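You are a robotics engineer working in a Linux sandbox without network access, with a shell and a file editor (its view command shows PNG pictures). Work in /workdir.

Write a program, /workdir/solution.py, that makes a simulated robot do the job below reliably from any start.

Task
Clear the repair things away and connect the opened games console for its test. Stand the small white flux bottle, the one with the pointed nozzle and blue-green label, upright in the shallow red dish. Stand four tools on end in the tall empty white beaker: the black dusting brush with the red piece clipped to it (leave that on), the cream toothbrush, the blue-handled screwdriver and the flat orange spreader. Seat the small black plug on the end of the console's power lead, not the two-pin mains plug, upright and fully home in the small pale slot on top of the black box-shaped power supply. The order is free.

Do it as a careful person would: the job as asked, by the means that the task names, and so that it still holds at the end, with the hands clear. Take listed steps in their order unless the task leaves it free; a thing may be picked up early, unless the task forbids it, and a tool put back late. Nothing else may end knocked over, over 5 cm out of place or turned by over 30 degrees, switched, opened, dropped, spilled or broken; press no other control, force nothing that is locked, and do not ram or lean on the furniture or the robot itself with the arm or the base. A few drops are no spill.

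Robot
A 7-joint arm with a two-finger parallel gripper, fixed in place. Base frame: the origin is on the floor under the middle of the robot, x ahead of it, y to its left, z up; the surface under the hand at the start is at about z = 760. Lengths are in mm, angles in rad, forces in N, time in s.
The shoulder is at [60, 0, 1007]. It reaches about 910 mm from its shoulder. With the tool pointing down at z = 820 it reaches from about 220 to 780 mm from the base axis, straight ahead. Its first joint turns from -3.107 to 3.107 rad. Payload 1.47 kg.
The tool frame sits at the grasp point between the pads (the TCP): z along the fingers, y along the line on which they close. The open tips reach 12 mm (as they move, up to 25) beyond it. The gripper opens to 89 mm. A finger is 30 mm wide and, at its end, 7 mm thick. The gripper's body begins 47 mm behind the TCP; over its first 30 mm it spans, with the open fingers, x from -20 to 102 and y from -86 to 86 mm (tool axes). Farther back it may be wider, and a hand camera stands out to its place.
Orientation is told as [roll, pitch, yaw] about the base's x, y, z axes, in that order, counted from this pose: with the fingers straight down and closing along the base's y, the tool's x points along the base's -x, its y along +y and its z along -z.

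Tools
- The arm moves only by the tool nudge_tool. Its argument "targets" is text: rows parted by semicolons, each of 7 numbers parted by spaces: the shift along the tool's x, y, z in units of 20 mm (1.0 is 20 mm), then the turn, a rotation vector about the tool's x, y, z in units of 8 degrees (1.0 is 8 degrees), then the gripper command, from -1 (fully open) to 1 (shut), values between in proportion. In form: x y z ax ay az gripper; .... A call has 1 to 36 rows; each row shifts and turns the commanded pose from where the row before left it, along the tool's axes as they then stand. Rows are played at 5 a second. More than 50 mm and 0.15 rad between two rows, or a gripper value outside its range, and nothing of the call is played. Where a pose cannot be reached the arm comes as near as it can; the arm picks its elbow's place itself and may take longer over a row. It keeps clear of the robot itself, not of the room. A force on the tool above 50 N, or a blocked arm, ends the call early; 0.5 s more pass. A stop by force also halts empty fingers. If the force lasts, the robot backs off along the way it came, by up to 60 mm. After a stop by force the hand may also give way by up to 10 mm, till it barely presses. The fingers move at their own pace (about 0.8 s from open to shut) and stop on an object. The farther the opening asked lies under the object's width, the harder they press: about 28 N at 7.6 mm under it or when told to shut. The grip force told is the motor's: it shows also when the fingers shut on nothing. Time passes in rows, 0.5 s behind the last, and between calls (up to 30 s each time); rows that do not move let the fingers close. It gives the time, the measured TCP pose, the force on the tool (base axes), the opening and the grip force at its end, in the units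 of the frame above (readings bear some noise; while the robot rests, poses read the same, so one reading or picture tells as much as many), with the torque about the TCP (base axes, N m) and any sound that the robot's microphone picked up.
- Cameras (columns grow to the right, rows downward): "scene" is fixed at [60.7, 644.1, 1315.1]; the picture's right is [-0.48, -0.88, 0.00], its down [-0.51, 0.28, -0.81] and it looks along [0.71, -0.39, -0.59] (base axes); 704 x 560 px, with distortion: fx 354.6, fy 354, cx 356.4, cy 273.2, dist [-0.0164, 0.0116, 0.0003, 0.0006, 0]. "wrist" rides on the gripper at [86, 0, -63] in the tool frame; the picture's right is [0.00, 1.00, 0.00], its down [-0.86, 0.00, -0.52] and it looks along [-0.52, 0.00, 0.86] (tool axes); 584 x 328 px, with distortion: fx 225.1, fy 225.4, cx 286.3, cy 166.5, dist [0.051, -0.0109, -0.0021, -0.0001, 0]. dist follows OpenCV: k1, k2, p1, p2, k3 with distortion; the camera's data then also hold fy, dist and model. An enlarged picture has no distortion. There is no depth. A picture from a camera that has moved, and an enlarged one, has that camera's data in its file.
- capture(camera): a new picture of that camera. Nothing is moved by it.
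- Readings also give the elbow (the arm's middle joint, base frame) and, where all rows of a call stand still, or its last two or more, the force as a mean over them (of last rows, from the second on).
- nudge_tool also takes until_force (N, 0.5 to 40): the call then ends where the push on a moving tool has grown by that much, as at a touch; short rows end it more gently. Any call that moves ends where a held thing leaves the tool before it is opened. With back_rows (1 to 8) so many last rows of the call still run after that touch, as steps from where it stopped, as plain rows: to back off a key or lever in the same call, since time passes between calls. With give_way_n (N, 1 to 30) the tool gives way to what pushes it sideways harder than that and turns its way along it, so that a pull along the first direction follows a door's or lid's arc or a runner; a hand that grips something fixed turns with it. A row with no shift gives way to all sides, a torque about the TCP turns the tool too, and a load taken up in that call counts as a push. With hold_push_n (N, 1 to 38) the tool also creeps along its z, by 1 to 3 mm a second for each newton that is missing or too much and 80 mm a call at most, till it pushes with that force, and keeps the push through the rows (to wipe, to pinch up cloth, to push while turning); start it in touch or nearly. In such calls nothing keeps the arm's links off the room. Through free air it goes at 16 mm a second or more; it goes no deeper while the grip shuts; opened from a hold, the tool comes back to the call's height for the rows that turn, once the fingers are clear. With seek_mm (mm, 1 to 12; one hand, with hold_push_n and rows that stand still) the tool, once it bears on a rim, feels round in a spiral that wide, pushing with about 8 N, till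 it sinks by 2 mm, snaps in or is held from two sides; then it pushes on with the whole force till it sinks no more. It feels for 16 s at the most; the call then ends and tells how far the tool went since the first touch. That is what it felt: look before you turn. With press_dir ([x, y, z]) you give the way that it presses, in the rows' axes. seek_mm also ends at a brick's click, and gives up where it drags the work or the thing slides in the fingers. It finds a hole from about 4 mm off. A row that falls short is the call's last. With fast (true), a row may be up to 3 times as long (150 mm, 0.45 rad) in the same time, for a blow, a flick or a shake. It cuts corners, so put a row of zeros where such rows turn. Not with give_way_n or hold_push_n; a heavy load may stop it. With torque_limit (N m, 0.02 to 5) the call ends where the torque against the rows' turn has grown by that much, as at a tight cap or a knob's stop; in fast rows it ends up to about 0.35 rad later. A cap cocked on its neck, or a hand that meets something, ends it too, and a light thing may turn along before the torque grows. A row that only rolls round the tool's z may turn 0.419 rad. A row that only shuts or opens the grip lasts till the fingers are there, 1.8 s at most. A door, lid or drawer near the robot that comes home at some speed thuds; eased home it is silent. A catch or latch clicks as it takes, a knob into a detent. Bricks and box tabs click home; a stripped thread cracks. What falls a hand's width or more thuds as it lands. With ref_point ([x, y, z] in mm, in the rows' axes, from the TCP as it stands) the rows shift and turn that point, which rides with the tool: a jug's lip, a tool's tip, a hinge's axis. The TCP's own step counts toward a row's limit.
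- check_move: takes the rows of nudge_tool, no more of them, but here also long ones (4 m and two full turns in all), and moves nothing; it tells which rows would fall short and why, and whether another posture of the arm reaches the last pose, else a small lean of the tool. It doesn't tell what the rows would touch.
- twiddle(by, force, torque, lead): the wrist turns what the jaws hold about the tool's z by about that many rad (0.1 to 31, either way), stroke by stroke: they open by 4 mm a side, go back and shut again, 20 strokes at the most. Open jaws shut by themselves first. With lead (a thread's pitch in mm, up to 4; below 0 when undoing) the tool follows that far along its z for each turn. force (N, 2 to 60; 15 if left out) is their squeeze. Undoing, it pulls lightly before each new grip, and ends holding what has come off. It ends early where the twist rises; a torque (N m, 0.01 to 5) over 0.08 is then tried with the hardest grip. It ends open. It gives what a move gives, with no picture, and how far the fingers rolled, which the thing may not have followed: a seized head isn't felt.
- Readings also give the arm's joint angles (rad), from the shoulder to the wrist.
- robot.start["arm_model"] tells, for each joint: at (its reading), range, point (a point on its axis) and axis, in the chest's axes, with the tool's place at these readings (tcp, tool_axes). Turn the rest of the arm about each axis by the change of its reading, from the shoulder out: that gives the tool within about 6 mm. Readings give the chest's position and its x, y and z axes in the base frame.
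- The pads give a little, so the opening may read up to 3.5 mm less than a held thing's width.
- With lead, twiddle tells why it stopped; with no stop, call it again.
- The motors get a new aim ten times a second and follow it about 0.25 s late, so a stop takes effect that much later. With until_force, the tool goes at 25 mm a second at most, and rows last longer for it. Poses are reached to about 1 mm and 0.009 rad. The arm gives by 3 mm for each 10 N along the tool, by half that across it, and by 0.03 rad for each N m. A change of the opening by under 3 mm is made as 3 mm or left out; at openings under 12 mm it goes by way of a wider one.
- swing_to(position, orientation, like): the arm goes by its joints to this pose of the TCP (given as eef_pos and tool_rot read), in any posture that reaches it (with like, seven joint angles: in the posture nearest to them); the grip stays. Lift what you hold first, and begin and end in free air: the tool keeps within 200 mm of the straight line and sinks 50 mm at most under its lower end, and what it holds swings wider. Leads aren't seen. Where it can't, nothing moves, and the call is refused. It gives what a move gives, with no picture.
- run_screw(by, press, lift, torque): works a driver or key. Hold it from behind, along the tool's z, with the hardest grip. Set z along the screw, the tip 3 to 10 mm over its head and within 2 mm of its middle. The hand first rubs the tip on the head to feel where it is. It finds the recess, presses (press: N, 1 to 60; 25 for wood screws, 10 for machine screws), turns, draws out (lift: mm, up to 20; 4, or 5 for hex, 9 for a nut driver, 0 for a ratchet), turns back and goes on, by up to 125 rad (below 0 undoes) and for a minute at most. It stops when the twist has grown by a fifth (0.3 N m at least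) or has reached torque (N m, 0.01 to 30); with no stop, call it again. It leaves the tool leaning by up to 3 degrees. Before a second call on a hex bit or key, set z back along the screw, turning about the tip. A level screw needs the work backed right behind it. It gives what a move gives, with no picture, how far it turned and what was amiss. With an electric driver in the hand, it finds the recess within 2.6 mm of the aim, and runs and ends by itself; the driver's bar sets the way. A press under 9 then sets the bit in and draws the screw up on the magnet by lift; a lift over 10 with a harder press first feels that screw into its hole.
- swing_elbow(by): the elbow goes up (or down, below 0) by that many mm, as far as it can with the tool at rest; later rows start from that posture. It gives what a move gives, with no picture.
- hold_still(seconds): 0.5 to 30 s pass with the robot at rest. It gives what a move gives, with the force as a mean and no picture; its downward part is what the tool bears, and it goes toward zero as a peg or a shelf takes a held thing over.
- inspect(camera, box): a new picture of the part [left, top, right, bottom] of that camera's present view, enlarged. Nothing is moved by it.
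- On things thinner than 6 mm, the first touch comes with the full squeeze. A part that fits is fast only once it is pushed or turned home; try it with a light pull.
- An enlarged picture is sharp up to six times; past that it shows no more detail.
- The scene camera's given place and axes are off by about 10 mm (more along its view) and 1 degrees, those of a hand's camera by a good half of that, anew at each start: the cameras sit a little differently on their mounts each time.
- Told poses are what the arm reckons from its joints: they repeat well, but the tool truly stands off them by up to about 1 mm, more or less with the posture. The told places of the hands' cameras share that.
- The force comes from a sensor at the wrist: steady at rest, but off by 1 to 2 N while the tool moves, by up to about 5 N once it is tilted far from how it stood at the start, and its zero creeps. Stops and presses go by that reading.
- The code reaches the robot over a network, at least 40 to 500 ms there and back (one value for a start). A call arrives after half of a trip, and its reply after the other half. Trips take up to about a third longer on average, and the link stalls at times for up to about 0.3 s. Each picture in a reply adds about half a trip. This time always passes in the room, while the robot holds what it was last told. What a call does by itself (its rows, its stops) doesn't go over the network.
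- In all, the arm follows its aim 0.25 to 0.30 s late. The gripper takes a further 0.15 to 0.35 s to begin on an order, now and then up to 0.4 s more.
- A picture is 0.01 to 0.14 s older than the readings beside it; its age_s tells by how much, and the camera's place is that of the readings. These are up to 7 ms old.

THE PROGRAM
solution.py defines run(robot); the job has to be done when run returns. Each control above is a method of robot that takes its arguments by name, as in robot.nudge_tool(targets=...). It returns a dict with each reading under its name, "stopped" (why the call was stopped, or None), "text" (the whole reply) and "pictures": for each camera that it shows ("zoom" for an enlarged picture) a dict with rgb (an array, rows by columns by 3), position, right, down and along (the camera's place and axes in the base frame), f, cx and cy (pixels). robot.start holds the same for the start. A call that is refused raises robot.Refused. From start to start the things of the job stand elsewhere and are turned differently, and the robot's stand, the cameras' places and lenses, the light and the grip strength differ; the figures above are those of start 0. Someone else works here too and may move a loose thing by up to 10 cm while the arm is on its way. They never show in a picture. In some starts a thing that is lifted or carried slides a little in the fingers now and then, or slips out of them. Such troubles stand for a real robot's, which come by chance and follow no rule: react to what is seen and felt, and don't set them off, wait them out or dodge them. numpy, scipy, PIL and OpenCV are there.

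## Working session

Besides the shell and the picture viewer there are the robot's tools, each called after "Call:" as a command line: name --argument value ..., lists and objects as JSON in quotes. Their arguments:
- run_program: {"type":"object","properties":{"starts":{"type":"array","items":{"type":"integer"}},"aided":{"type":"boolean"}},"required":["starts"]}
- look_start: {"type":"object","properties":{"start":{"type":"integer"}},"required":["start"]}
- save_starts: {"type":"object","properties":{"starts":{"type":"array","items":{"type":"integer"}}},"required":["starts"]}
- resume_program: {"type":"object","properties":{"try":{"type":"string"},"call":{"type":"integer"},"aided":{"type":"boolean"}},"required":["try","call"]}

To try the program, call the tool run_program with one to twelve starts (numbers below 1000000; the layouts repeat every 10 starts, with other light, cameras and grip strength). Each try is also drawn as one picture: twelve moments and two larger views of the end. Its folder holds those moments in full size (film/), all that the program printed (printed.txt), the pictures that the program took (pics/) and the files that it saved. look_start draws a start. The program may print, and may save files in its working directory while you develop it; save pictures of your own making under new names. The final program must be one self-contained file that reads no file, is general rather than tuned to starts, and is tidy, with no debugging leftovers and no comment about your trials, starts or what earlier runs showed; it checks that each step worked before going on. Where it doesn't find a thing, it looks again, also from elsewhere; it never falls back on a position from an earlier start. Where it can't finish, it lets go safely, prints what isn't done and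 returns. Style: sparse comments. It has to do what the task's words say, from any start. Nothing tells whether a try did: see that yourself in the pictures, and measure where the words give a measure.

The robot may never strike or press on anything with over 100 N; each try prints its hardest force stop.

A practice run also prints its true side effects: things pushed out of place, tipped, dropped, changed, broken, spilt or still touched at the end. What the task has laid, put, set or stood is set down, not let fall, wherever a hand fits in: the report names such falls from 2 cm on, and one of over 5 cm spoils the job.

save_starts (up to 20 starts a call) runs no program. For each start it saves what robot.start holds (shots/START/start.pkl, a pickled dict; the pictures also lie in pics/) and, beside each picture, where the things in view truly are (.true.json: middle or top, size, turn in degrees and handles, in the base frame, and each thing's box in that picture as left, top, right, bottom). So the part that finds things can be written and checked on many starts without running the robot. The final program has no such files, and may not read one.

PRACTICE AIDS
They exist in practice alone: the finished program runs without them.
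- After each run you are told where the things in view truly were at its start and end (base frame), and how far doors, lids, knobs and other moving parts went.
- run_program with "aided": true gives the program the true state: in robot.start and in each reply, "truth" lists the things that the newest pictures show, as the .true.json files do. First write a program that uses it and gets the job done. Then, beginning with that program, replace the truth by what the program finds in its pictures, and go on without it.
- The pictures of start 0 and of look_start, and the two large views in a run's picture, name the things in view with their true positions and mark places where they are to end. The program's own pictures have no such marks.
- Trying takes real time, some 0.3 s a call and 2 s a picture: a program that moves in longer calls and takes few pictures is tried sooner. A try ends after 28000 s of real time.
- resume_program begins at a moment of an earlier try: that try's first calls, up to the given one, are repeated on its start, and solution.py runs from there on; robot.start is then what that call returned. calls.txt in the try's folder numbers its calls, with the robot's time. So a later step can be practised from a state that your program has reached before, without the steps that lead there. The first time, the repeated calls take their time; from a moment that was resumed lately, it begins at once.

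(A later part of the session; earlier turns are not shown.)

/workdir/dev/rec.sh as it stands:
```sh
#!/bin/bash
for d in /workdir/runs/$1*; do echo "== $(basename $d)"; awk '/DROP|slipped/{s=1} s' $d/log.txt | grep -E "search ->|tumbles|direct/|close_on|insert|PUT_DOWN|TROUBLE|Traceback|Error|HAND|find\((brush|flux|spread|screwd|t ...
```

```bash
cd /workdir; cp dev/solution_023.py solution.py; sed -i 's/| cut -c1/| sed -E "s\/np.float64\/\/g; s\/ TRUE $\/\/" | grep -v -E "stand_tool TROUBLE|FREE_HAND" | cut -c1/' dev/rec.sh; dev/rec.sh 027 130
```

```text
== 027_start50
 pick TROUBLE the brush slipped out of the fingers
 tumbles [8]brush yaw 12 pitch 8 sc 0.65 TUMBLED mid [846.7 229.9 777. ] tilt 12 [31.5s]
 search -> brush yaw 11 sc 0.63 
 direct/turning [(0.1), (1.8)]
 find(brush [v18]) -> brush yaw 10 sc 0.62 [0.2s]
 find(brush [v19]) -> brush yaw 10 sc 0.52 [0.1s]
 close_on(z[ 0.48 0.12 -0.87] cost 0.0 grip[-37. 0. 2.] face 0 dir 0.0 (30, 4, 0) qNone) -> True [0.1s]
 bring TROUBLE the brush slipped out of the fingers
 tumbles [8]brush yaw -23 pitch 2 sc 0.53 TUMBLED mid [592.7 106.6 774.2] tilt 5 [26.7s]
 search -> brush yaw -22 sc 0.50 
 direct/turning [None, (4.2)]
 find(brush [v28]) -> brush yaw -22 sc 0.50 [0.2s]
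 close_on(z[ 0.17 0.02 -0.98] cost 1.9 grip[28. 0. 1.5] face 0 dir 0 (10, 30, 0) qNone) -> False [0.0s]
 find(brush [v29]) -> brush yaw -24 sc 0.50 [0.2s]
 find(brush [v30]) -> brush yaw -25 sc 0.47 [0.1s]
 close_on(z[ 0.28 0.25 -0.93] cost 3.0 grip[28. 2.2 -0.3] face 15 dir 0 (10, 30, 0) qNone) -> False [0.0s]
 find(brush [v31]) -> brush yaw -27 sc 0.48 [0.1s]
 find(brush [v32]) -> brush yaw -27 sc 0.49 [0.1s]
 close_on(z[ 0.06 -0.16 -0.98] cost 3.6 grip[28. 0. 1.5] face 0 dir 0 (10, -42, 0) qNone) -> False [0.0s]
 find(brush [v33]) -> brush yaw -27 sc 0.49 [0.1s]
 find(brush [v34]) -> brush yaw -26 sc 0.48 [0.1s]
 close_on(z[ 0.1 -0.14 -0.98] cost 1.9 grip[28. 0. 1.5] face 0 dir 0 (10, -30, 0) qNone) -> False [0.0s]
 find(brush [v35]) -> brush yaw -27 sc 0.48 [0.1s]
 find(brush [v36]) -> brush yaw -26 sc 0.61 [0.2s]
 close_on(z[-0.01 0.35 -0.94] cost 2.6 grip[67. 2.2 -0.3] face 15 dir 180 (10, -20, 0) qNone) -> False [0.0s]
 find(brush [v37]) -> brush yaw -33 sc 0.63 [0.2s]
 find(brush [v38]) -> brush yaw -34 sc 0.57 [0.2s]
 find(brush [v39]) -> None [0.1s]
 close_on(z[-0.14 0.1 -0.98] cost 0.4 grip[67. 0. 1.5] face 0 dir 180 (10, 0, 0) qNone) -> True [0.2s]
PUT_DOWN (#169)
 find(brush [v40]) -> brush yaw 20 sc 0.59 [0.1s]
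 find(brush [v41]) -> brush yaw 21 sc 0.55 [0.1s]
 close_on(z[ 0.46 0.2 -0.87] cost 0.0 grip[-37. 0. 2.] face 0 dir 0.0 (30, 4, 0) qNone) -> True [0.1s]
 insert(z[-0.02 -0.82 -0.57] cost 2.5 goal [ -0. -6.6 119.7] drop 19 side 270 c1.4) -> True [0.0s]
== 027_start51
 bring TROUBLE the brush slipped out of the fingers
 tumbles [8]brush yaw -88 pitch 9 sc 0.49 TUMBLED mid [ 477. -270. 799.7] tilt 85 [28.9s]
 search -> brush yaw -86 pitch 8 sc 0.55 TUMBLED mid [ 476.9 -270. 800.3] tilt 90 
 direct/turning [None, (7.1)]
 find(brush [v21]) -> brush yaw -90 pitch 8 sc 0.42 TUMBLED mid [ 480.3 -273.3 800.3] tilt 90 [0.1s]
 find(brush [v22]) -> None [0.1s]
 close_on(z[-0.39 0. -0.92] cost 5.8 grip[43. 10.5 -1.7] face 60 dir 0 (10, 42, 0) qNone) -> True [0.1s]
 pick TROUBLE the brush slipped out of the fingers
 tumbles [8]brush yaw -43 pitch -3 sc 0.64 TUMBLED mid [ 468.5 -217.1 776.5] tilt 173 [25.4s]
 search -> brush yaw -43 pitch -3 sc 0.73 TUMBLED mid [ 468.4 -218.5 778. ] tilt 169 
 direct/turning [(0.9), (2.7)]
 find(brush [v34]) -> brush yaw -44 pitch -3 sc 0.60 TUMBLED mid [ 468.3 -217.8 778. ] tilt 169 [0.1s]
 close_on(z[ 0.26 -0.52 -0.82] cost 0.8 grip[-37. 0. 17.] face 180 dir 0.0 (30, -4, 0) qNone) -> False [0.0s]
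 find(brush [v35]) -> brush yaw -33 pitch -3 sc 0.54 TUMBLED mid [ 472.7 -243.7 778. ] tilt 169 [0.1s]
 pick TROUBLE there is no clear way for the hand
 tumbles [8]brush yaw -33 pitch -2 sc 0.67 TUMBLED mid [ 471.7 -244.2 776. ] tilt 170 [24.5s]
 search -> brush yaw -32 pitch -4 sc 0.53 TUMBLED mid [ 472.4 -244.5 777.6] tilt 171 
 direct/turning [None, (3.3)]
 find(brush [v47]) -> brush yaw -33 pitch -4 sc 0.55 TUMBLED mid [ 472.3 -244.8 777.6] tilt 171 [0.1s]
 find(brush [v48]) -> brush yaw -32 pitch -4 sc 0.31 TUMBLED mid [ 471.7 -245.7 777.7] tilt 171 [0.1s]
 close_on(z[-0.28 0.19 -0.94] cost 2.5 grip[67. 16. 16.5] face 180 dir 180 (25, -20, 0) qNone) -> True [0.1s]
PUT_DOWN (#178)
 find(brush [v49]) -> brush yaw -64 sc 0.56 [0.1s]
 find(brush [v50]) -> brush yaw -67 sc 0.56 [0.1s]
 close_on(z[ 0.22 -0.45 -0.87] cost 0.0 grip[-37. 0. 17.] face 180 dir 0.0 (30, 0, 0) qNone) -> True [0.1s]
 insert(z[ 0.6 0.56 -0.57] cost 2.8 goal [ -8.3 -8.3 127.4] drop 25 side 405 c2.4) -> True [0.0s]
== 027_start52
 bring TROUBLE the brush slipped out of the fingers
 tumbles [8]brush yaw 18 pitch -21 sc 0.30 TUMBLED mid [763.7 98.3 802.8] tilt 80 [30.2s]
 search -> None 
 tumbles [8]brush yaw 21 pitch 21 sc 0.29 TUMBLED mid [738.8 -78.3 857.8] tilt 98 [28.6s]
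 search -> None 
 tumbles [8]brush yaw 38 pitch 19 sc 0.25 TUMBLED mid [795. -75.7 802.7] tilt 92 [26.8s]
 search -> None 
 tumbles [8]brush yaw -162 pitch 24 sc 0.28 TUMBLED mid [679.5 74.1 791.9] tilt 80 [26.5s]
 search -> None 
 tumbles [8]brush yaw 36 pitch 8 sc 0.31 TUMBLED mid [751.3 -59.3 861.4] tilt 82 [27.7s]
 search -> None 
 tumbles [8]brush yaw 38 pitch 18 sc 0.27 TUMBLED mid [794.8 -75.4 802.8] tilt 92 [28.0s]
 search -> None 
 tumbles [8]brush yaw 18 pitch -23 sc 0.29 TUMBLED mid [765.1 98.6 799.9] tilt 81 [26.4s]
 search -> None 
== 027_start53
 bring TROUBLE the brush slipped out of the fingers
 tumbles [8]brush yaw -27 pitch 12 sc 0.59 TUMBLED mid [588.1 90.2 781.2] tilt 17 [31.4s]
 search -> brush yaw -27 pitch 7 sc 0.66 TUMBLED mid [590.4 88.7 780.2] tilt 14 
 direct/turning [(2.3), (4.0)]
 find(brush [v21]) -> brush yaw -26 pitch 7 sc 0.52 TUMBLED mid [589.6 88.3 780.2] tilt 14 [0.1s]
 find(brush [v22]) -> brush yaw -27 pitch 7 sc 0.48 TUMBLED mid [589.9 89. 780.4] tilt 14 [0.1s]
 close_on(z[ 0.6 -0.07 -0.8 ] cost 1.9 grip[-37. 0. 2.] face 0 dir 0.0 (42, 4, 0) qNone) -> True [0.1s]
 insert(z[ 0.13 -0.68 -0.73] cost 1.8 goal [ 1.7 -6.4 119.7] drop 19 side 285 c1.4) -> True [0.0s]
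== 027_start55
 bring TROUBLE the brush slipped out of the fingers
 tumbles [8]brush yaw -20 pitch 3 sc 0.57 TUMBLED mid [578.2 145.1 774.9] tilt 6 [29.9s]
 search -> brush yaw -20 sc 0.50 
 direct/turning [(0.2), (4.8)]
 find(brush [v18]) -> brush yaw -19 sc 0.60 [0.1s]
 find(brush [v19]) -> brush yaw -16 sc 0.56 [0.1s]
 close_on(z[ 0.47 -0.16 -0.87] cost 0.0 grip[-37. 0. 2.] face 0 dir 0.0 (30, 0, 0) qNone) -> True [0.1s]
 insert(z[-0.43 0.7 -0.57] cost 2.5 goal [ -3.3 5.8 119.7] drop 19 side 480 c1.4) -> True [0.0s]
== 027_start57
 bring TROUBLE the brush slipped out of the fingers
 tumbles [8]brush yaw -6 pitch 1 sc 0.61 TUMBLED mid [540.2 44.1 773.7] tilt 2 [29.2s]
 search -> brush yaw -6 sc 0.58 
 direct/turning [(0.4), (2.0)]
 find(brush [v18]) -> brush yaw -8 sc 0.52 [0.1s]
 find(brush [v19]) -> brush yaw -7 sc 0.54 [0.1s]
 close_on(z[ 0.5 -0.03 -0.87] cost 0.0 grip[-37. 0. 2.] face 0 dir 0.0 (30, 4, 0) qNone) -> True [0.1s]
 insert(z[ 0.03 0.82 -0.57] cost 2.7 goal [ 0. 6.6 119.7] drop 19 side 450 c1.4) -> True [0.0s]
== 027_start58
 bring TROUBLE the brush slipped out of the fingers
 tumbles [8]brush yaw -9 pitch -10 sc 0.52 TUMBLED mid [539. 171.4 782.5] tilt 10 [31.2s]
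 search -> brush yaw -10 pitch -7 sc 0.66 TUMBLED mid [539.9 173.6 780.1] tilt 8 
 direct/turning [None, (0.3)]
 find(brush [v21]) -> brush yaw -11 pitch -7 sc 0.34 TUMBLED mid [542.7 173.4 780.1] tilt 8 [0.2s]
 find(brush [v22]) -> None [0.1s]
 close_on(z[ 0.3 0.01 -0.95] cost 0.1 grip[28. 0. 1.5] face 0 dir 0 (10, 0, 0) qNone) -> True [0.1s]
PUT_DOWN (#83)
 find(brush [v23]) -> brush yaw -34 sc 0.57 [0.1s]
 find(brush [v24]) -> brush yaw -34 sc 0.59 [0.1s]
 find(brush [v25]) -> brush yaw -33 sc 0.54 [0.1s]
 close_on(z[ 0.41 -0.28 -0.87] cost 0.0 grip[-37. 0. 2.] face 0 dir 0.0 (30, 0, 0) qNone) -> True [0.1s]
 insert(z[-0.59 0.57 -0.58] cost 1.9 goal [ -4.7 4.7 119.7] drop 19 side 495 c1.4) -> True [0.0s]
== 027_start59
 bring TROUBLE the brush slipped out of the fingers
 tumbles [8]brush yaw 157 pitch -4 sc 0.61 TUMBLED mid [448.6 135.7 776. ] tilt 172 [29.5s]
 search -> brush yaw 157 pitch -4 sc 0.74 TUMBLED mid [448.6 135.6 777.1] tilt 171 
 direct/turning [(8.5), (0.4)]
 find(brush [v21]) -> brush yaw 157 pitch -4 sc 0.58 TUMBLED mid [448.2 135.6 777.1] tilt 171 [0.1s]
 close_on(z[ 0.05 -0.14 -0.99] cost 0.3 grip[52. 13.8 18.3] face 195 dir 180 (10, 0, 0) qNone) -> False [0.0s]
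 find(brush [v22]) -> brush yaw 166 pitch -4 sc 0.60 TUMBLED mid [456.6 143.5 777.1] tilt 171 [0.1s]
 find(brush [v23]) -> brush yaw 165 pitch -4 sc 0.60 TUMBLED mid [456.6 143.2 777.1] tilt 171 [0.1s]
 close_on(z[ 0.07 -0.11 -0.99] cost 0.4 grip[52. 13.8 18.3] face 195 dir 180 (10, 10, 0) qNone) -> False [0.0s]
 find(brush [v24]) -> brush yaw 167 pitch -4 sc 0.63 TUMBLED mid [467.4 150.9 777.1] tilt 171 [0.1s]
 find(brush [v25]) -> brush yaw 167 pitch -4 sc 0.65 TUMBLED mid [467.2 151.4 777.1] tilt 171 [0.1s]
 find(brush [v26]) -> None [0.1s]
 close_on(z[ 0.07 -0.13 -0.99] cost 0.7 grip[67. 13.8 18.3] face 195 dir 180 (10, 0, 0) qNone) -> True [0.1s]
 pick TROUBLE the brush slipped out of the fingers
 tumbles [8]brush yaw 177 pitch -3 sc 0.62 TUMBLED mid [451.1 161. 776.6] tilt 171 [26.2s]
 search -> brush yaw 177 pitch -3 sc 0.71 TUMBLED mid [451.2 159.5 776.6] tilt 168 
 direct/turning [None, (0.3)]
 find(brush [v38]) -> brush yaw 178 pitch -3 sc 0.42 TUMBLED mid [456.3 159.8 776.6] tilt 168 [0.1s]
 find(brush [v39]) -> None [0.0s]
 close_on(z[-0.23 -0.06 -0.97] cost 0.1 grip[28. 13.8 18.3] face 195 dir 0 (10, 0, 0) qNone) -> True [0.1s]
PUT_DOWN (#146)
 find(brush [v40]) -> brush yaw -25 sc 0.57 [0.1s]
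 find(brush [v41]) -> brush yaw -25 sc 0.49 [0.1s]
 close_on(z[ 0.44 -0.24 -0.87] cost 0.0 grip[-37. 0. 17.] face 180 dir 0.0 (30, -4, 0) qNone) -> True [0.1s]
 insert(z[-0.44 0.69 -0.57] cost 2.6 goal [ 6.1 -10.6 121.4] drop 19 side 480 c1.4) -> True [0.0s]
```

```bash
cd /workdir; wc -l dev/src/*.py solution.py; cat dev/build.sh; cat dev/src/00_base.py dev/src/10_view.py
```

```text
    79 dev/src/00_base.py
   178 dev/src/10_view.py
   267 dev/src/20_things.py
    94 dev/src/22_bench.py
   302 dev/src/24_arm.py
   141 dev/src/28_plans.py
   478 dev/src/30_job.py
  1443 solution.py
  2982 total
#!/bin/bash
cd /workdir
if [ "$1" = final ]; then cat dev/src/*.py > solution.py; else cat dev/src/*.py dev/overlay.py $1 > solution.py; fi
python3 -m pyflakes solution.py 2>/dev/null | head; wc -l solution.py
"""Stand the repair tools in the beaker and the flux bottle in the dish, and plug the console in.

Lengths are in mm and angles in rad. Places are in the base frame unless a name says otherwise.
"""
from contextlib import contextmanager, suppress
from dataclasses import dataclass, replace
from itertools import combinations, product

import cv2
import numpy as np
from scipy import ndimage
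from scipy.optimize import least_squares
from scipy.spatial import cKDTree
from scipy.spatial.transform import Rotation

DEG = np.pi / 180
UP = np.array([0., 0., 1.])
TABLE = 760.
SHOULDER = np.array([60., 0., 1007.])

OPEN = 89.
TOOL_DOWN = np.diag([-1., 1., -1.])
CAMERA = np.array([86., 0., -63.])
CAMERA_AXES = np.array([[0., 1., 0.], [-.8558, 0., -.5174], [-.5174, 0., .8558]]).T


class Trouble(Exception):
    """A step did not work out."""


class Refusal(Trouble):
    """The robot did not take a call, and nothing moved."""


def unit(v):
    return v / np.linalg.norm(v, axis=-1, keepdims=True)


def heading(angle):
    return np.stack([np.cos(angle), np.sin(angle), np.zeros_like(angle, float)], -1)


def bearing(v):
    return np.arctan2(v[1], v[0])


def wrap(angle):
    return (angle + np.pi) % (2 * np.pi) - np.pi


def apart(a, b):
    return np.hypot(a[0] - b[0], a[1] - b[1])


def at_height(p, z):
    return np.array([p[0], p[1], z], float)


def turn(vector):
    return Rotation.from_rotvec(vector).as_matrix()


def turn_between(a, b):
    axis = np.cross(a, b)
    sine = np.linalg.norm(axis)
    return turn(axis / max(sine, 1e-9) * np.arctan2(sine, a @ b))


def hand(azimuth, tilt=0., roll=0.):
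    """Tool axes with the camera on the side `azimuth` and the fingers tilted towards that side."""
    ahead = heading(azimuth)
    x = np.cos(tilt) * ahead + np.sin(tilt) * UP
    z = np.sin(tilt) * ahead - np.cos(tilt) * UP
    return turn(roll * ahead) @ np.stack([x, np.cross(z, x), z], 1)


def tip_reach(gap):
    """How far the finger tips stand beyond the TCP."""
    return np.sqrt(55 ** 2 - (35.5 - (OPEN - gap) / 2) ** 2) - 29.9


# ---------------------------------------------------------------- pictures

WOOD = np.array([.33, .31])


def ramp(x, zero, one):
    return np.clip((x - zero) / (one - zero), 0, 1)


def band(x, low, high, soft):
    return ramp(x, low - soft, low + soft) * ramp(x, high + soft, high - soft)


# Colour classes over log(red / green), log(green / blue) and log brightness relative to the bench.
COLOURS = {
    'wood': lambda a, b, v: band(a, .21, .47, .03) * band(b - a, -.14, .1, .03) * ramp(v, .75, .55),
    'bench': lambda a, b, v: band(a, .25, .43, .03) * band(b - a, -.1, .04, .03),
    'grey': lambda a, b, v: band(a, -.15, .2, .07) * band(b - a, -.12, .2, .04),
    'pale': lambda a, b, v: band(a, -.1, .21, .05) * band(b - a, -.1, .2, .04) * ramp(v, -.35, .1),
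    'straw': lambda a, b, v: band(a, -.05, .21, .04) * ramp(b - a, .11, .22),
    'cream': lambda a, b, v: COLOURS['straw'](a, b, v) * ramp(v, 0, .4),
    'orange': lambda a, b, v: ramp(a, .27, .36) * ramp(b, .4, .52) * ramp(b - a, -.15, 0) * ramp(v, -.4, -.1),
    'sheen': lambda a, b, v: (ramp(a - .45 * b, -.06, -.01) * ramp(b, .2, .3) * ramp(b - a, -.15, 0)
                              * ramp(v, .35, .55)),
    'glossy orange': lambda *tone: np.maximum(COLOURS['orange'](*tone), COLOURS['sheen'](*tone)),
    'red': lambda a, b, v: ramp(a, .2, .4) * ramp(b - a, -.12, -.28),
    'blue': lambda a, b, v: ramp(b, .05, -.2) * ramp(b - a, -.03, -.18),
    'teal': lambda a, b, v: ramp(a, -.05, -.3) * band(b, -.35, .2, .06),
    'label': lambda *tone: np.maximum(COLOURS['grey'](*tone), COLOURS['teal'](*tone)),
    'white': lambda a, b, v: np.maximum(COLOURS['grey'](a, b, v) * ramp(v, 0, 1), COLOURS['teal'](a, b, v)),
    'black': lambda a, b, v: COLOURS['grey'](a, b, v) * ramp(v, .7, .2),
    'other': lambda *tone: 1 - COLOURS['wood'](*tone),
    'dark': lambda a, b, v: (np.maximum(COLOURS['black'](a, b, v), .6 * COLOURS['other'](a, b, v))
                             * (.3 + .7 * ramp(v, 0, -.75))),
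    'light': lambda a, b, v: v,
}


class View:
    """A picture with its camera, and with colours measured against the bench top."""

    def __init__(self, picture, tool_axes, white=None):
        self.rgb = picture['rgb']
        self.focal = np.array([picture['f'], picture.get('fy', picture['f'])])
        self.centre = np.array([picture['cx'], picture['cy']])
        self.dist = np.array(picture.get('dist', np.zeros(5)), float)
        self.told_place = np.array(picture['position'], float)
        self.told_axes = np.array([picture[k] for k in ('right', 'down', 'along')], float).T
        self.mount = tool_axes @ CAMERA_AXES
        self.correct(np.zeros(6))
        self.clear = np.ones(self.rgb.shape[:2], np.uint8)
        self.maps = {}
        logs = np.log(cv2.GaussianBlur(self.rgb.astype(np.float32), (0, 0), .6) + 2)
        self.tone = np.stack([logs[..., 0] - logs[..., 1], logs[..., 1] - logs[..., 2], logs[..., 1]])
        self.white = self._white_balance(white)
        self.tone -= self.white[:, None, None].astype(np.float32)

    def correct(self, error):
        self.place = self.told_place + self.mount @ error[:3]
        self.axes = turn(self.mount @ error[3:]) @ self.told_axes

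    def cover(self, solids):
        """A mask of the picture that is 1 on these convex solids."""
        mask = np.zeros_like(self.clear)
        for corners in solids:
            cv2.fillConvexPoly(mask, cv2.convexHull(np.round(self.project(corners)).astype(np.int32)), 1)
        return mask

    def hide(self, solids):
        self.clear &= 1 - self.cover(solids)
        self.maps = {}

    def _white_balance(self, known):
        tone = self.tone[:, ::3, ::3].reshape(3, -1)
        chroma = WOOD if known is None else WOOD + known[:2]
        for radius in (.14, .1, .06, .06) if known is None else (.06,):
            near = np.hypot(tone[0] - chroma[0], tone[1] - chroma[1]) < radius
            if near.mean() < .08:
                return np.array([0, 0, np.median(tone[2])]) if known is None else known
            chroma = np.median(tone[:2, near], axis=1)
        return np.append(chroma - WOOD if known is None else known[:2], np.median(tone[2, near]))

    def project(self, points, distort=True):
        local = (points - self.place) @ self.axes
        depth = np.maximum(local[..., 2], 1)
        x, y = local[..., 0] / depth, local[..., 1] / depth
        if distort and self.dist.any():
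            k1, k2, p1, p2, k3 = self.dist
            r = np.minimum(x * x + y * y, 3)
            x, y = (x * k + 2 * p1 * x * y + p2 * (r + 2 * x * x),
                    y * k + 2 * p2 * x * y + p1 * (r + 2 * y * y))
        return np.clip(np.stack([x, y], -1) * self.focal + self.centre, -1e4, 1e4)

    def sight(self, pixels):
        """Directions of pixels in the camera's axes."""
        flat = ((np.reshape(pixels, (-1, 1, 2)) - self.centre) / self.focal).astype(float)
        flat = cv2.undistortPoints(flat, np.eye(3), self.dist)[:, 0]
        return unit(np.column_stack([flat, np.ones(len(flat))]))

    def colour(self, name):
        if name not in self.maps:
            self.maps[name] = np.where(self.clear > 0, COLOURS[name](*self.tone), np.nan).astype(np.float32)
        return self.maps[name]

    def sample(self, name, points):
        """A colour class at these points, NaN where the picture does not show them."""
        pixels = self.project(points).astype(np.float32)
        count = pixels.size // 2
        rows = np.resize(pixels, (-(-count // 500), 500, 2))
        values = cv2.remap(self.colour(name), rows, None, cv2.INTER_LINEAR, borderValue=np.nan)
        return values.ravel()[:count].reshape(pixels.shape[:-1])

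    def outline(self, corners, count=48):
        """Points along the silhouette of a convex solid, and the outward directions there."""
        pixels = self.project(corners, distort=False)
        order = cv2.convexHull(pixels.astype(np.float32), returnPoints=False)[:, 0]
        order = np.append(order, order[0])
        lengths = np.linalg.norm(np.diff(pixels[order], axis=0), axis=1) + 1e-6
        places = np.interp((np.arange(count) + .5) / count * lengths.sum(),
                           np.append(0, np.cumsum(lengths)), np.arange(len(order)))
        edge = places.astype(int)
        along = corners[order[edge + 1]] - corners[order[edge]]
        points = corners[order[edge]] + along * (places - edge)[:, None]
        outward = unit(np.cross(along, points - self.place) + 1e-9)
        return points, outward * np.sign((outward * (points - corners.mean(0))).sum())


def finger_solids(gap, margin):
    tip = tip_reach(gap) + margin
    section = ((-margin, tip), (9 + margin, tip), (-margin, -42), (26 + margin, -32))
    return [np.array([(x, side * (gap / 2 + y), z) for x in (-15 - margin, 15 + margin) for y, z in section])
            for side in (-1, 1)]


def camera_error(views):
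    """Shift and turn of the hand camera on its mount, from features that overlapping views share."""
    sift, matcher = cv2.SIFT_create(2500, contrastThreshold=.015), cv2.BFMatcher()
    features, pairs = [], []
    for view in views:
        keys, codes = sift.detectAndCompute(cv2.cvtColor(view.rgb, cv2.COLOR_RGB2GRAY), view.clear)
        if len(keys) > 5:
            features.append((view, view.sight(np.array([key.pt for key in keys]) - .25), codes))
    for (one, rays, codes), (other, other_rays, other_codes) in combinations(features, 2):
        found = matcher.knnMatch(codes, other_codes, 2)
        found = np.array([(m.queryIdx, m.trainIdx) for m, n in found if m.distance < .8 * n.distance])
        if len(found) > 5:
            pairs.append((one, other, rays[found[:, 0]], other_rays[found[:, 1]]))
    if not pairs:
        raise Trouble('the pictures of the bench have nothing in common')

    def crossings(error):
        for view in views:
            view.correct(error)
        misses, heights = [], []
        for one, other, a, b in pairs:
            a, b, base = a @ one.axes.T, b @ other.axes.T, other.place - one.place
            normal = np.cross(a, b)
            square = (normal ** 2).sum(1) + 1e-9
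            misses.append(normal @ base / np.sqrt(square))
            heights.append(one.place[2] + a[:, 2] * (np.cross(base, b) * normal).sum(1) / square - TABLE)
        return np.concatenate(misses), np.concatenate(heights)

    error = np.zeros(6)
    for limit in (20, 8, 3, 2):
        miss, height = crossings(error)
        good = (np.abs(miss) < limit) & (height > -30) & (height < 180)
        level = np.median(height[good & (height < 2 * limit)])
        flat = good & (np.abs(height - level) < limit + 1)

        def residuals(e):
            m, h = crossings(e)
            return np.concatenate([m[good], h[flat] / 2, e[:3] / 5, e[3:] / .01])
        error = least_squares(residuals, error, loss='soft_l1', f_scale=.7, x_scale=[1] * 3 + [.002] * 3).x
    crossings(error)
    return error
```

```bash
cd /workdir; cat dev/src/20_things.py
```

```text
# ---------------------------------------------------------------- things

def box(x0, x1, half_width, z0, z1):
    return np.array(list(product((x0, x1), (-half_width, half_width), (z0, z1))), float)


def drum(*rings, x=0.):
    """An upright round solid from (radius, height) pairs."""
    circle = heading(np.arange(0, 360, 10) * DEG)
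    return np.concatenate([circle * radius + [x, 0, z] for radius, z in rings])


def rod(z, *rings):
    """A lying round solid from (x, y, radius) triples."""
    circle = np.roll(heading(np.arange(0, 360, 30) * DEG), 1, axis=1)
    return np.concatenate([circle * radius + [x, y, z] for x, y, radius in rings])


@dataclass(eq=False)
class Shape:
    """Convex parts as (colour, weight, corners), over the bench top; the first is the one searched for."""
    name: str
    parts: list
    round: bool = False
    least: float = .45

    def balls(self):
        """Spheres (x, y, z, radius) that roughly fill it."""
        balls = []
        for _, _, corners in self.parts:
            low, high = corners.min(0), corners.max(0)
            radius = np.sort(high - low)[1] / 2
            reach = np.maximum((high - low) / 2 - radius, 0)
            count = int(reach.max() / 6) + 2
            balls += [(*((low + high) / 2 + reach * s), radius) for s in np.linspace(-1, 1, count)]
        return np.array(balls)


@dataclass(eq=False)
class Sighting:
    shape: Shape
    place: np.ndarray
    axes: np.ndarray
    score: float = 0.
    tumbled: bool = False

    @property
    def yaw(self):
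        return bearing(self.axes[:, 0])

    @property
    def middle(self):
        corners = np.vstack(self.solids())
        return (corners.min(0) + corners.max(0)) / 2

    def point(self, local):
        return self.place + np.asarray(local, float) @ self.axes.T

    def solids(self):
        return [self.point(corners) for _, _, corners in self.shape.parts]

    def balls(self):
        balls = self.shape.balls()
        return np.column_stack([self.point(balls[:, :3]), balls[:, 3]])

    def carried(self, p, axes):
        """From the axes of a tool at this pose into the base frame."""
        return replace(self, place=p + axes @ self.place, axes=axes @ self.axes)

    def held(self, p, axes):
        return replace(self, place=(self.place - p) @ axes, axes=axes.T @ self.axes)


BEAKER_RADIUS, BEAKER_HEIGHT, BEAKER_FLOOR = 47.5, 130., 4.
DISH_FLOOR = 4.
SUPPLY_HEIGHT, SOCKET = 48., np.array([61.5, 0., 48.])
BARREL_END, BARREL_LENGTH = np.array([0., 0., 2.]), 19.

BEAKER = Shape('beaker', [('grey', 1, drum((43, 0), (BEAKER_RADIUS, BEAKER_HEIGHT)))], True)
DISH = Shape('dish', [('red', 1, drum((31, 0), (40, 11), (43, 19)))], True)
BOTTLE = Shape('flux bottle', [('label', 2, drum((17.5, 0), (17.5, 72), (13, 80), (12, 96))),
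                               ('pale', 1, drum((17.5, 62), (17.5, 72), (12, 96), (2.5, 117)))], True)
SPREADER = Shape('spreader', [('glossy orange', 2, box(-62.5, 37.5, 5.3, 0, 8.5)),
                              ('glossy orange', 1, box(37.5, 62.5, 7.5, 0, 1.5))])
SCREWDRIVER = Shape('screwdriver', [('blue', 2, rod(7.5, (-65.5, 0, 5), (-60, 0, 7.5), (8, 0, 7))),
                                    ('other', 1, rod(7.5, (10.5, 0, 2), (65.5, 0, 1.5)))])
TOOTHBRUSH = Shape('toothbrush', [('cream', 2, rod(6, (-28, 0, 4.5), (-10, 0, 7), (65, 0, 7.5), (94, 0, 3.5))),
                                  ('cream', .5, rod(5, (-60, 0, 3.6), (-28, 0, 3.6))),
                                  ('grey', 1, box(-94, -66, 7, 7, 15))])
BRUSH = Shape('brush', [('red', 2, box(-33, -4.5, 33.5, 3, 16)),
                        ('grey', 1, box(-4.5, 4.5, 38.5, 1, 18)),
                        ('black', .5, rod(9, (5, -1, 7.5), (21, 0, 7.5), (48, 10, 7.5))),
                        ('black', .5, rod(9, (48, 10, 7.5), (98, 20, 4)))])
SUPPLY = Shape('power supply', [('grey', 1, box(-78, 78, 35, 0, SUPPLY_HEIGHT)),
                                ('light', .5, drum((6, SUPPLY_HEIGHT), x=SOCKET[0]))], least=.35)
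PLUG = Shape('plug', [('dark', 1, np.vstack([drum((5, 15), (5, 18.6), x=-3), rod(18, (19, 0, 3))]))], least=.42)

ON_ITS_SIDE = Sighting(BOTTLE, np.array([48, 0, 17.5]), turn([0, -np.pi / 2, 0]))
BODY, NECK = ON_ITS_SIDE.solids()
FALLEN_BOTTLE = Shape('flux bottle', [('white', 2, BODY), ('label', 1, BODY), ('pale', 1, NECK), ('light', .5, NECK)],
                      least=.52)


def mean_seen(values, axis, unseen=0.):
    seen = np.isfinite(values)
    count = seen.sum(axis)
    return np.where(count > 0, np.where(seen, values, 0).sum(axis) / np.maximum(count, 1), unseen)


def agreement(sighting, views, moves, pivot, margin):
    """For each small shift and turn: how much more the parts have their colours inside than outside."""
    turns = turn(moves[:, 3:]).transpose(0, 2, 1)
    total = np.zeros(len(moves))
    for colour, weight, corners in sighting.shape.parts:
        depth = np.sort(np.ptp(corners, axis=0))[:2].max() / 2 * .7
        steps = []
        for view in views:
            points, outward = view.outline(sighting.point(corners))
            pixel = np.linalg.norm(points[0] - view.place) / view.focal[0]
            near = max(margin, pixel)
            offsets = np.array([-min(3 * near, depth), -min(near, depth / 1.5), 1.3 * near, 3 * near])
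            probes = (points + offsets[:, None, None] * outward - pivot).reshape(-1, 3)
            values = view.sample(colour, probes @ turns + (pivot + moves[:, :3])[:, None]).reshape(len(moves), 4, -1)
            steps.append((values[:, :2].sum(1) - values[:, 2:].sum(1)) / 2)
        steps = np.hstack(steps)
        total += weight * np.nansum(steps, 1) / np.maximum(np.isfinite(steps).sum(1), 34)
    return total / sum(part[1] for part in sighting.shape.parts)


def refine(sighting, views, steps, shifts=np.eye(3)[:2], turns=(UP,), pivot=(0, 0, 0)):
    """Pattern search along some directions, and about some axes through a point of the thing."""
    size = max(np.abs(corners - pivot).max() for _, _, corners in sighting.shape.parts)
    freedoms = [(*shift, 0, 0, 0) for shift in shifts]
    freedoms += [(0, 0, 0, *(axis * 1.5 / size)) for axis in turns
                 if not (sighting.shape.round and abs(axis @ sighting.axes[:, 2]) > .9)]
    pattern = np.array(list(product((0, -1, 1), repeat=len(freedoms)))) @ np.array(freedoms, float)
    for step in steps:
        for _ in range(4):
            centre = sighting.point(pivot)
            scores = agreement(sighting, views, pattern * step, centre, step)
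            best = scores.argmax()
            shift, rotation = pattern[best, :3] * step, turn(pattern[best, 3:] * step)
            sighting = replace(sighting, place=centre + shift + rotation @ (sighting.place - centre),
                               axes=rotation @ sighting.axes, score=scores[best])
            if best == 0:
                break
    return sighting


def guesses(like, views, low, high, count):
    """The likeliest places and yaws within a patch for a thing that is as high and as tilted as this one."""
    shape, level, tilt = like.shape, like.place[2], turn(-UP * like.yaw) @ like.axes
    colour, corners = shape.parts[0][0], shape.parts[0][2] @ tilt.T
    extent = np.ptp(corners[:, :2], axis=0)
    cell = np.clip(extent.min() / 4, 2, 6)
    middle = at_height((corners.min(0) + corners.max(0)) / 2, .75 * corners[:, 2].max())
    x, y = np.meshgrid(np.arange(low[0], high[0], cell), np.arange(low[1], high[1], cell), indexing='ij')
    grid = np.stack([x, y, np.full_like(x, level + middle[2])], -1)
    values = np.array([view.sample(colour, grid) for view in views])
    image = (np.nansum(values, 0) / (np.isfinite(values).sum(0) + .5)).astype(np.float32)
    half = int(extent.max() * .6 / cell) + 5
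    yaws = np.arange(0, np.pi, 4 if shape.round else min(extent.min() / extent.max(), .25))
    responses = []
    for yaw in yaws:
        inside = np.zeros((2 * half + 1,) * 2, np.uint8)
        flat = ((corners - middle) @ turn(UP * yaw).T)[:, 1::-1] / cell + half
        cv2.fillConvexPoly(inside, cv2.convexHull(np.round(flat).astype(np.int32)), 1)
        around = cv2.dilate(inside, np.ones((9, 9))) - cv2.dilate(inside, np.ones((3, 3)))
        responses.append(cv2.filter2D(image, -1, inside / inside.sum() - around / around.sum()))
    best, which = np.max(responses, 0), np.argmax(responses, 0)
    peaks = np.argwhere((best == ndimage.maximum_filter(best, half)) & (best > .12))
    peaks = sorted(map(tuple, peaks), key=lambda at: -best[at])[:count]
    return [replace(like, place=at_height(grid[at] - turn(UP * yaw) @ middle, level), axes=turn(UP * yaw) @ tilt)
            for at in peaks for yaw in yaws[which[at]] + np.array([0] if shape.round else [0, np.pi])]


def best_of(starts, views, was=None, within=np.inf):
    """The best sighting that these guesses lead to, or None if there is no good one.

    An earlier sighting is a guess too, and where a thing's ends look alike it tells which way the thing points.
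    """
    def merit(seen):
        if was is None:
            return seen.score
        return (apart(seen.place, was.place) < within) * (seen.score + .08 * (seen.axes[:, 0] @ was.axes[:, 0] > .8))

    found = [refine(start, views, (3, 1.5, .8)) for start in (*starts, was) if start is not None]
    if not found:
        return None
    best = max(found, key=merit)
    ends = [best] if best.shape.round else [best, replace(best, axes=turn(UP * np.pi) @ best.axes)]
    best = max((refine(end, views, (3, 1.5, .8, .3)) for end in ends), key=merit)
    least = best.shape.least if was is None else min(best.shape.least, .3 if best.tumbled else Shape.least)
    return best if min(best.score, merit(best)) > least else None


def find_near(was, view, within):
    return best_of(guesses(was, [view], was.place - within - 70, was.place + within + 70, 5), [view], was, within)


def lying(shape, roll=0., pitch=0., height=0.):
    """A thing that is rolled and pitched, with its lowest corner this high over the bench."""
    seen = Sighting(shape, np.zeros(3), Rotation.from_euler('xy', [roll, pitch]).as_matrix())
    return replace(seen, place=(TABLE + height - np.vstack(seen.solids())[:, 2].min()) * UP)


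def settle(seen, views, steps):
    """Refine a sighting in every way that shows. Only the brush shows how it is rolled."""
    turns = (UP, np.cross(UP, heading(seen.yaw)), seen.axes[:, 0])[:3 if seen.shape is BRUSH else 2]
    return refine(replace(seen, tumbled=True), views, steps, np.eye(3), turns, seen.shape.parts[0][2].mean(0))


def tumbles(shape, views, near):
    """The likeliest poses of a thing that has fallen near a place and may lean on other things; best first."""
    rolls = np.arange(0, 360, 90) * DEG if shape is BRUSH else [0]
    pitches = (0, -.3, .3, -.6, .6, *[1.5] * (shape is FALLEN_BOTTLE))
    found = [guess for lie in product(rolls, pitches, (0, 22, SUPPLY_HEIGHT))
             for guess in guesses(lying(shape, *lie), views, near - 200, near + 200, 3)]
    for improve, keep in ((lambda seen: refine(seen, views, (5,), turns=()), 50),
                          (lambda seen: refine(seen, views, (5, 3), np.eye(3), pivot=shape.parts[0][2].mean(0)), 8),
                          (lambda seen: settle(seen, views, (5, 3, 1.5)), 8)):
        found = sorted(map(improve, found), key=lambda seen: -seen.score)[:keep]
    return found


def level_shifts(guess, reach, step):
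    return guess + np.mgrid[-reach:reach:step, -reach:reach:step, :1].reshape(3, -1).T


def peak(centres, scores, least):
    return centres[scores > scores.max() - .03].mean(0) if scores.max() > least else None


def arcs(view, centres, radii, angles):
    """The picture's brightness along level arcs, by radius, centre and angle."""
    return np.array([view.sample('light', centres[:, None] + heading(angles) * radius) for radius in radii])


def ring_centre(view, guess, reach):
    """The middle of the socket's pale ring, or None."""
    centres = level_shifts(guess, reach, .3)
    hole, inner, outer, top = arcs(view, centres, (2.3, 3.5, 5.4, 6.6), np.arange(0, 360, 10) * DEG)
    edges = [np.nansum(np.tanh(step / .2), 1) / 36 for step in (outer - top, inner - hole)]
    return peak(centres, np.abs(edges[0]) + edges[1], 1.2)


def barrel_centre(view, guess, ahead):
    """The middle of an end of the plug's barrel, which is darker than any shadow, from its edge `ahead`; or None."""
    centres = level_shifts(guess, 9, .3)
    centres = centres[np.abs((centres - guess) @ np.cross(UP, ahead)) < 3.5]
    light = arcs(view, centres, (2, 3.4, 4.8, 5.8), bearing(ahead) + np.arange(-65, 66, 5) * DEG)
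    inside = light[:3].max(0)
    darkest = np.percentile(np.nan_to_num(inside), 10)
    edge = np.tanh((light[3] - inside) / .3) * ramp(inside - darkest, .5, .2)
    return peak(centres, np.nan_to_num(edge).mean(1), .2)


def rim_centre(view, guess):
    """The middle of the beaker's rim, which shows as a thin bright line, or None."""
    centres, outward = level_shifts(guess, 16, 1), heading(np.arange(0, 360, 5) * DEG)
    across = 3.5 * unit(np.cross(guess + outward * BEAKER_RADIUS - view.place, np.cross(UP, outward)))
    rim, *sides = (view.sample('light', centres[:, None] + outward * (BEAKER_RADIUS - 1) + side * across)
                   for side in (0, -1, 1))
    ridge = np.tanh((rim - np.maximum(*sides)) / .08)
    return peak(centres, np.nansum(ridge, 1) / np.maximum(np.isfinite(ridge).sum(1), 25), .3)
```

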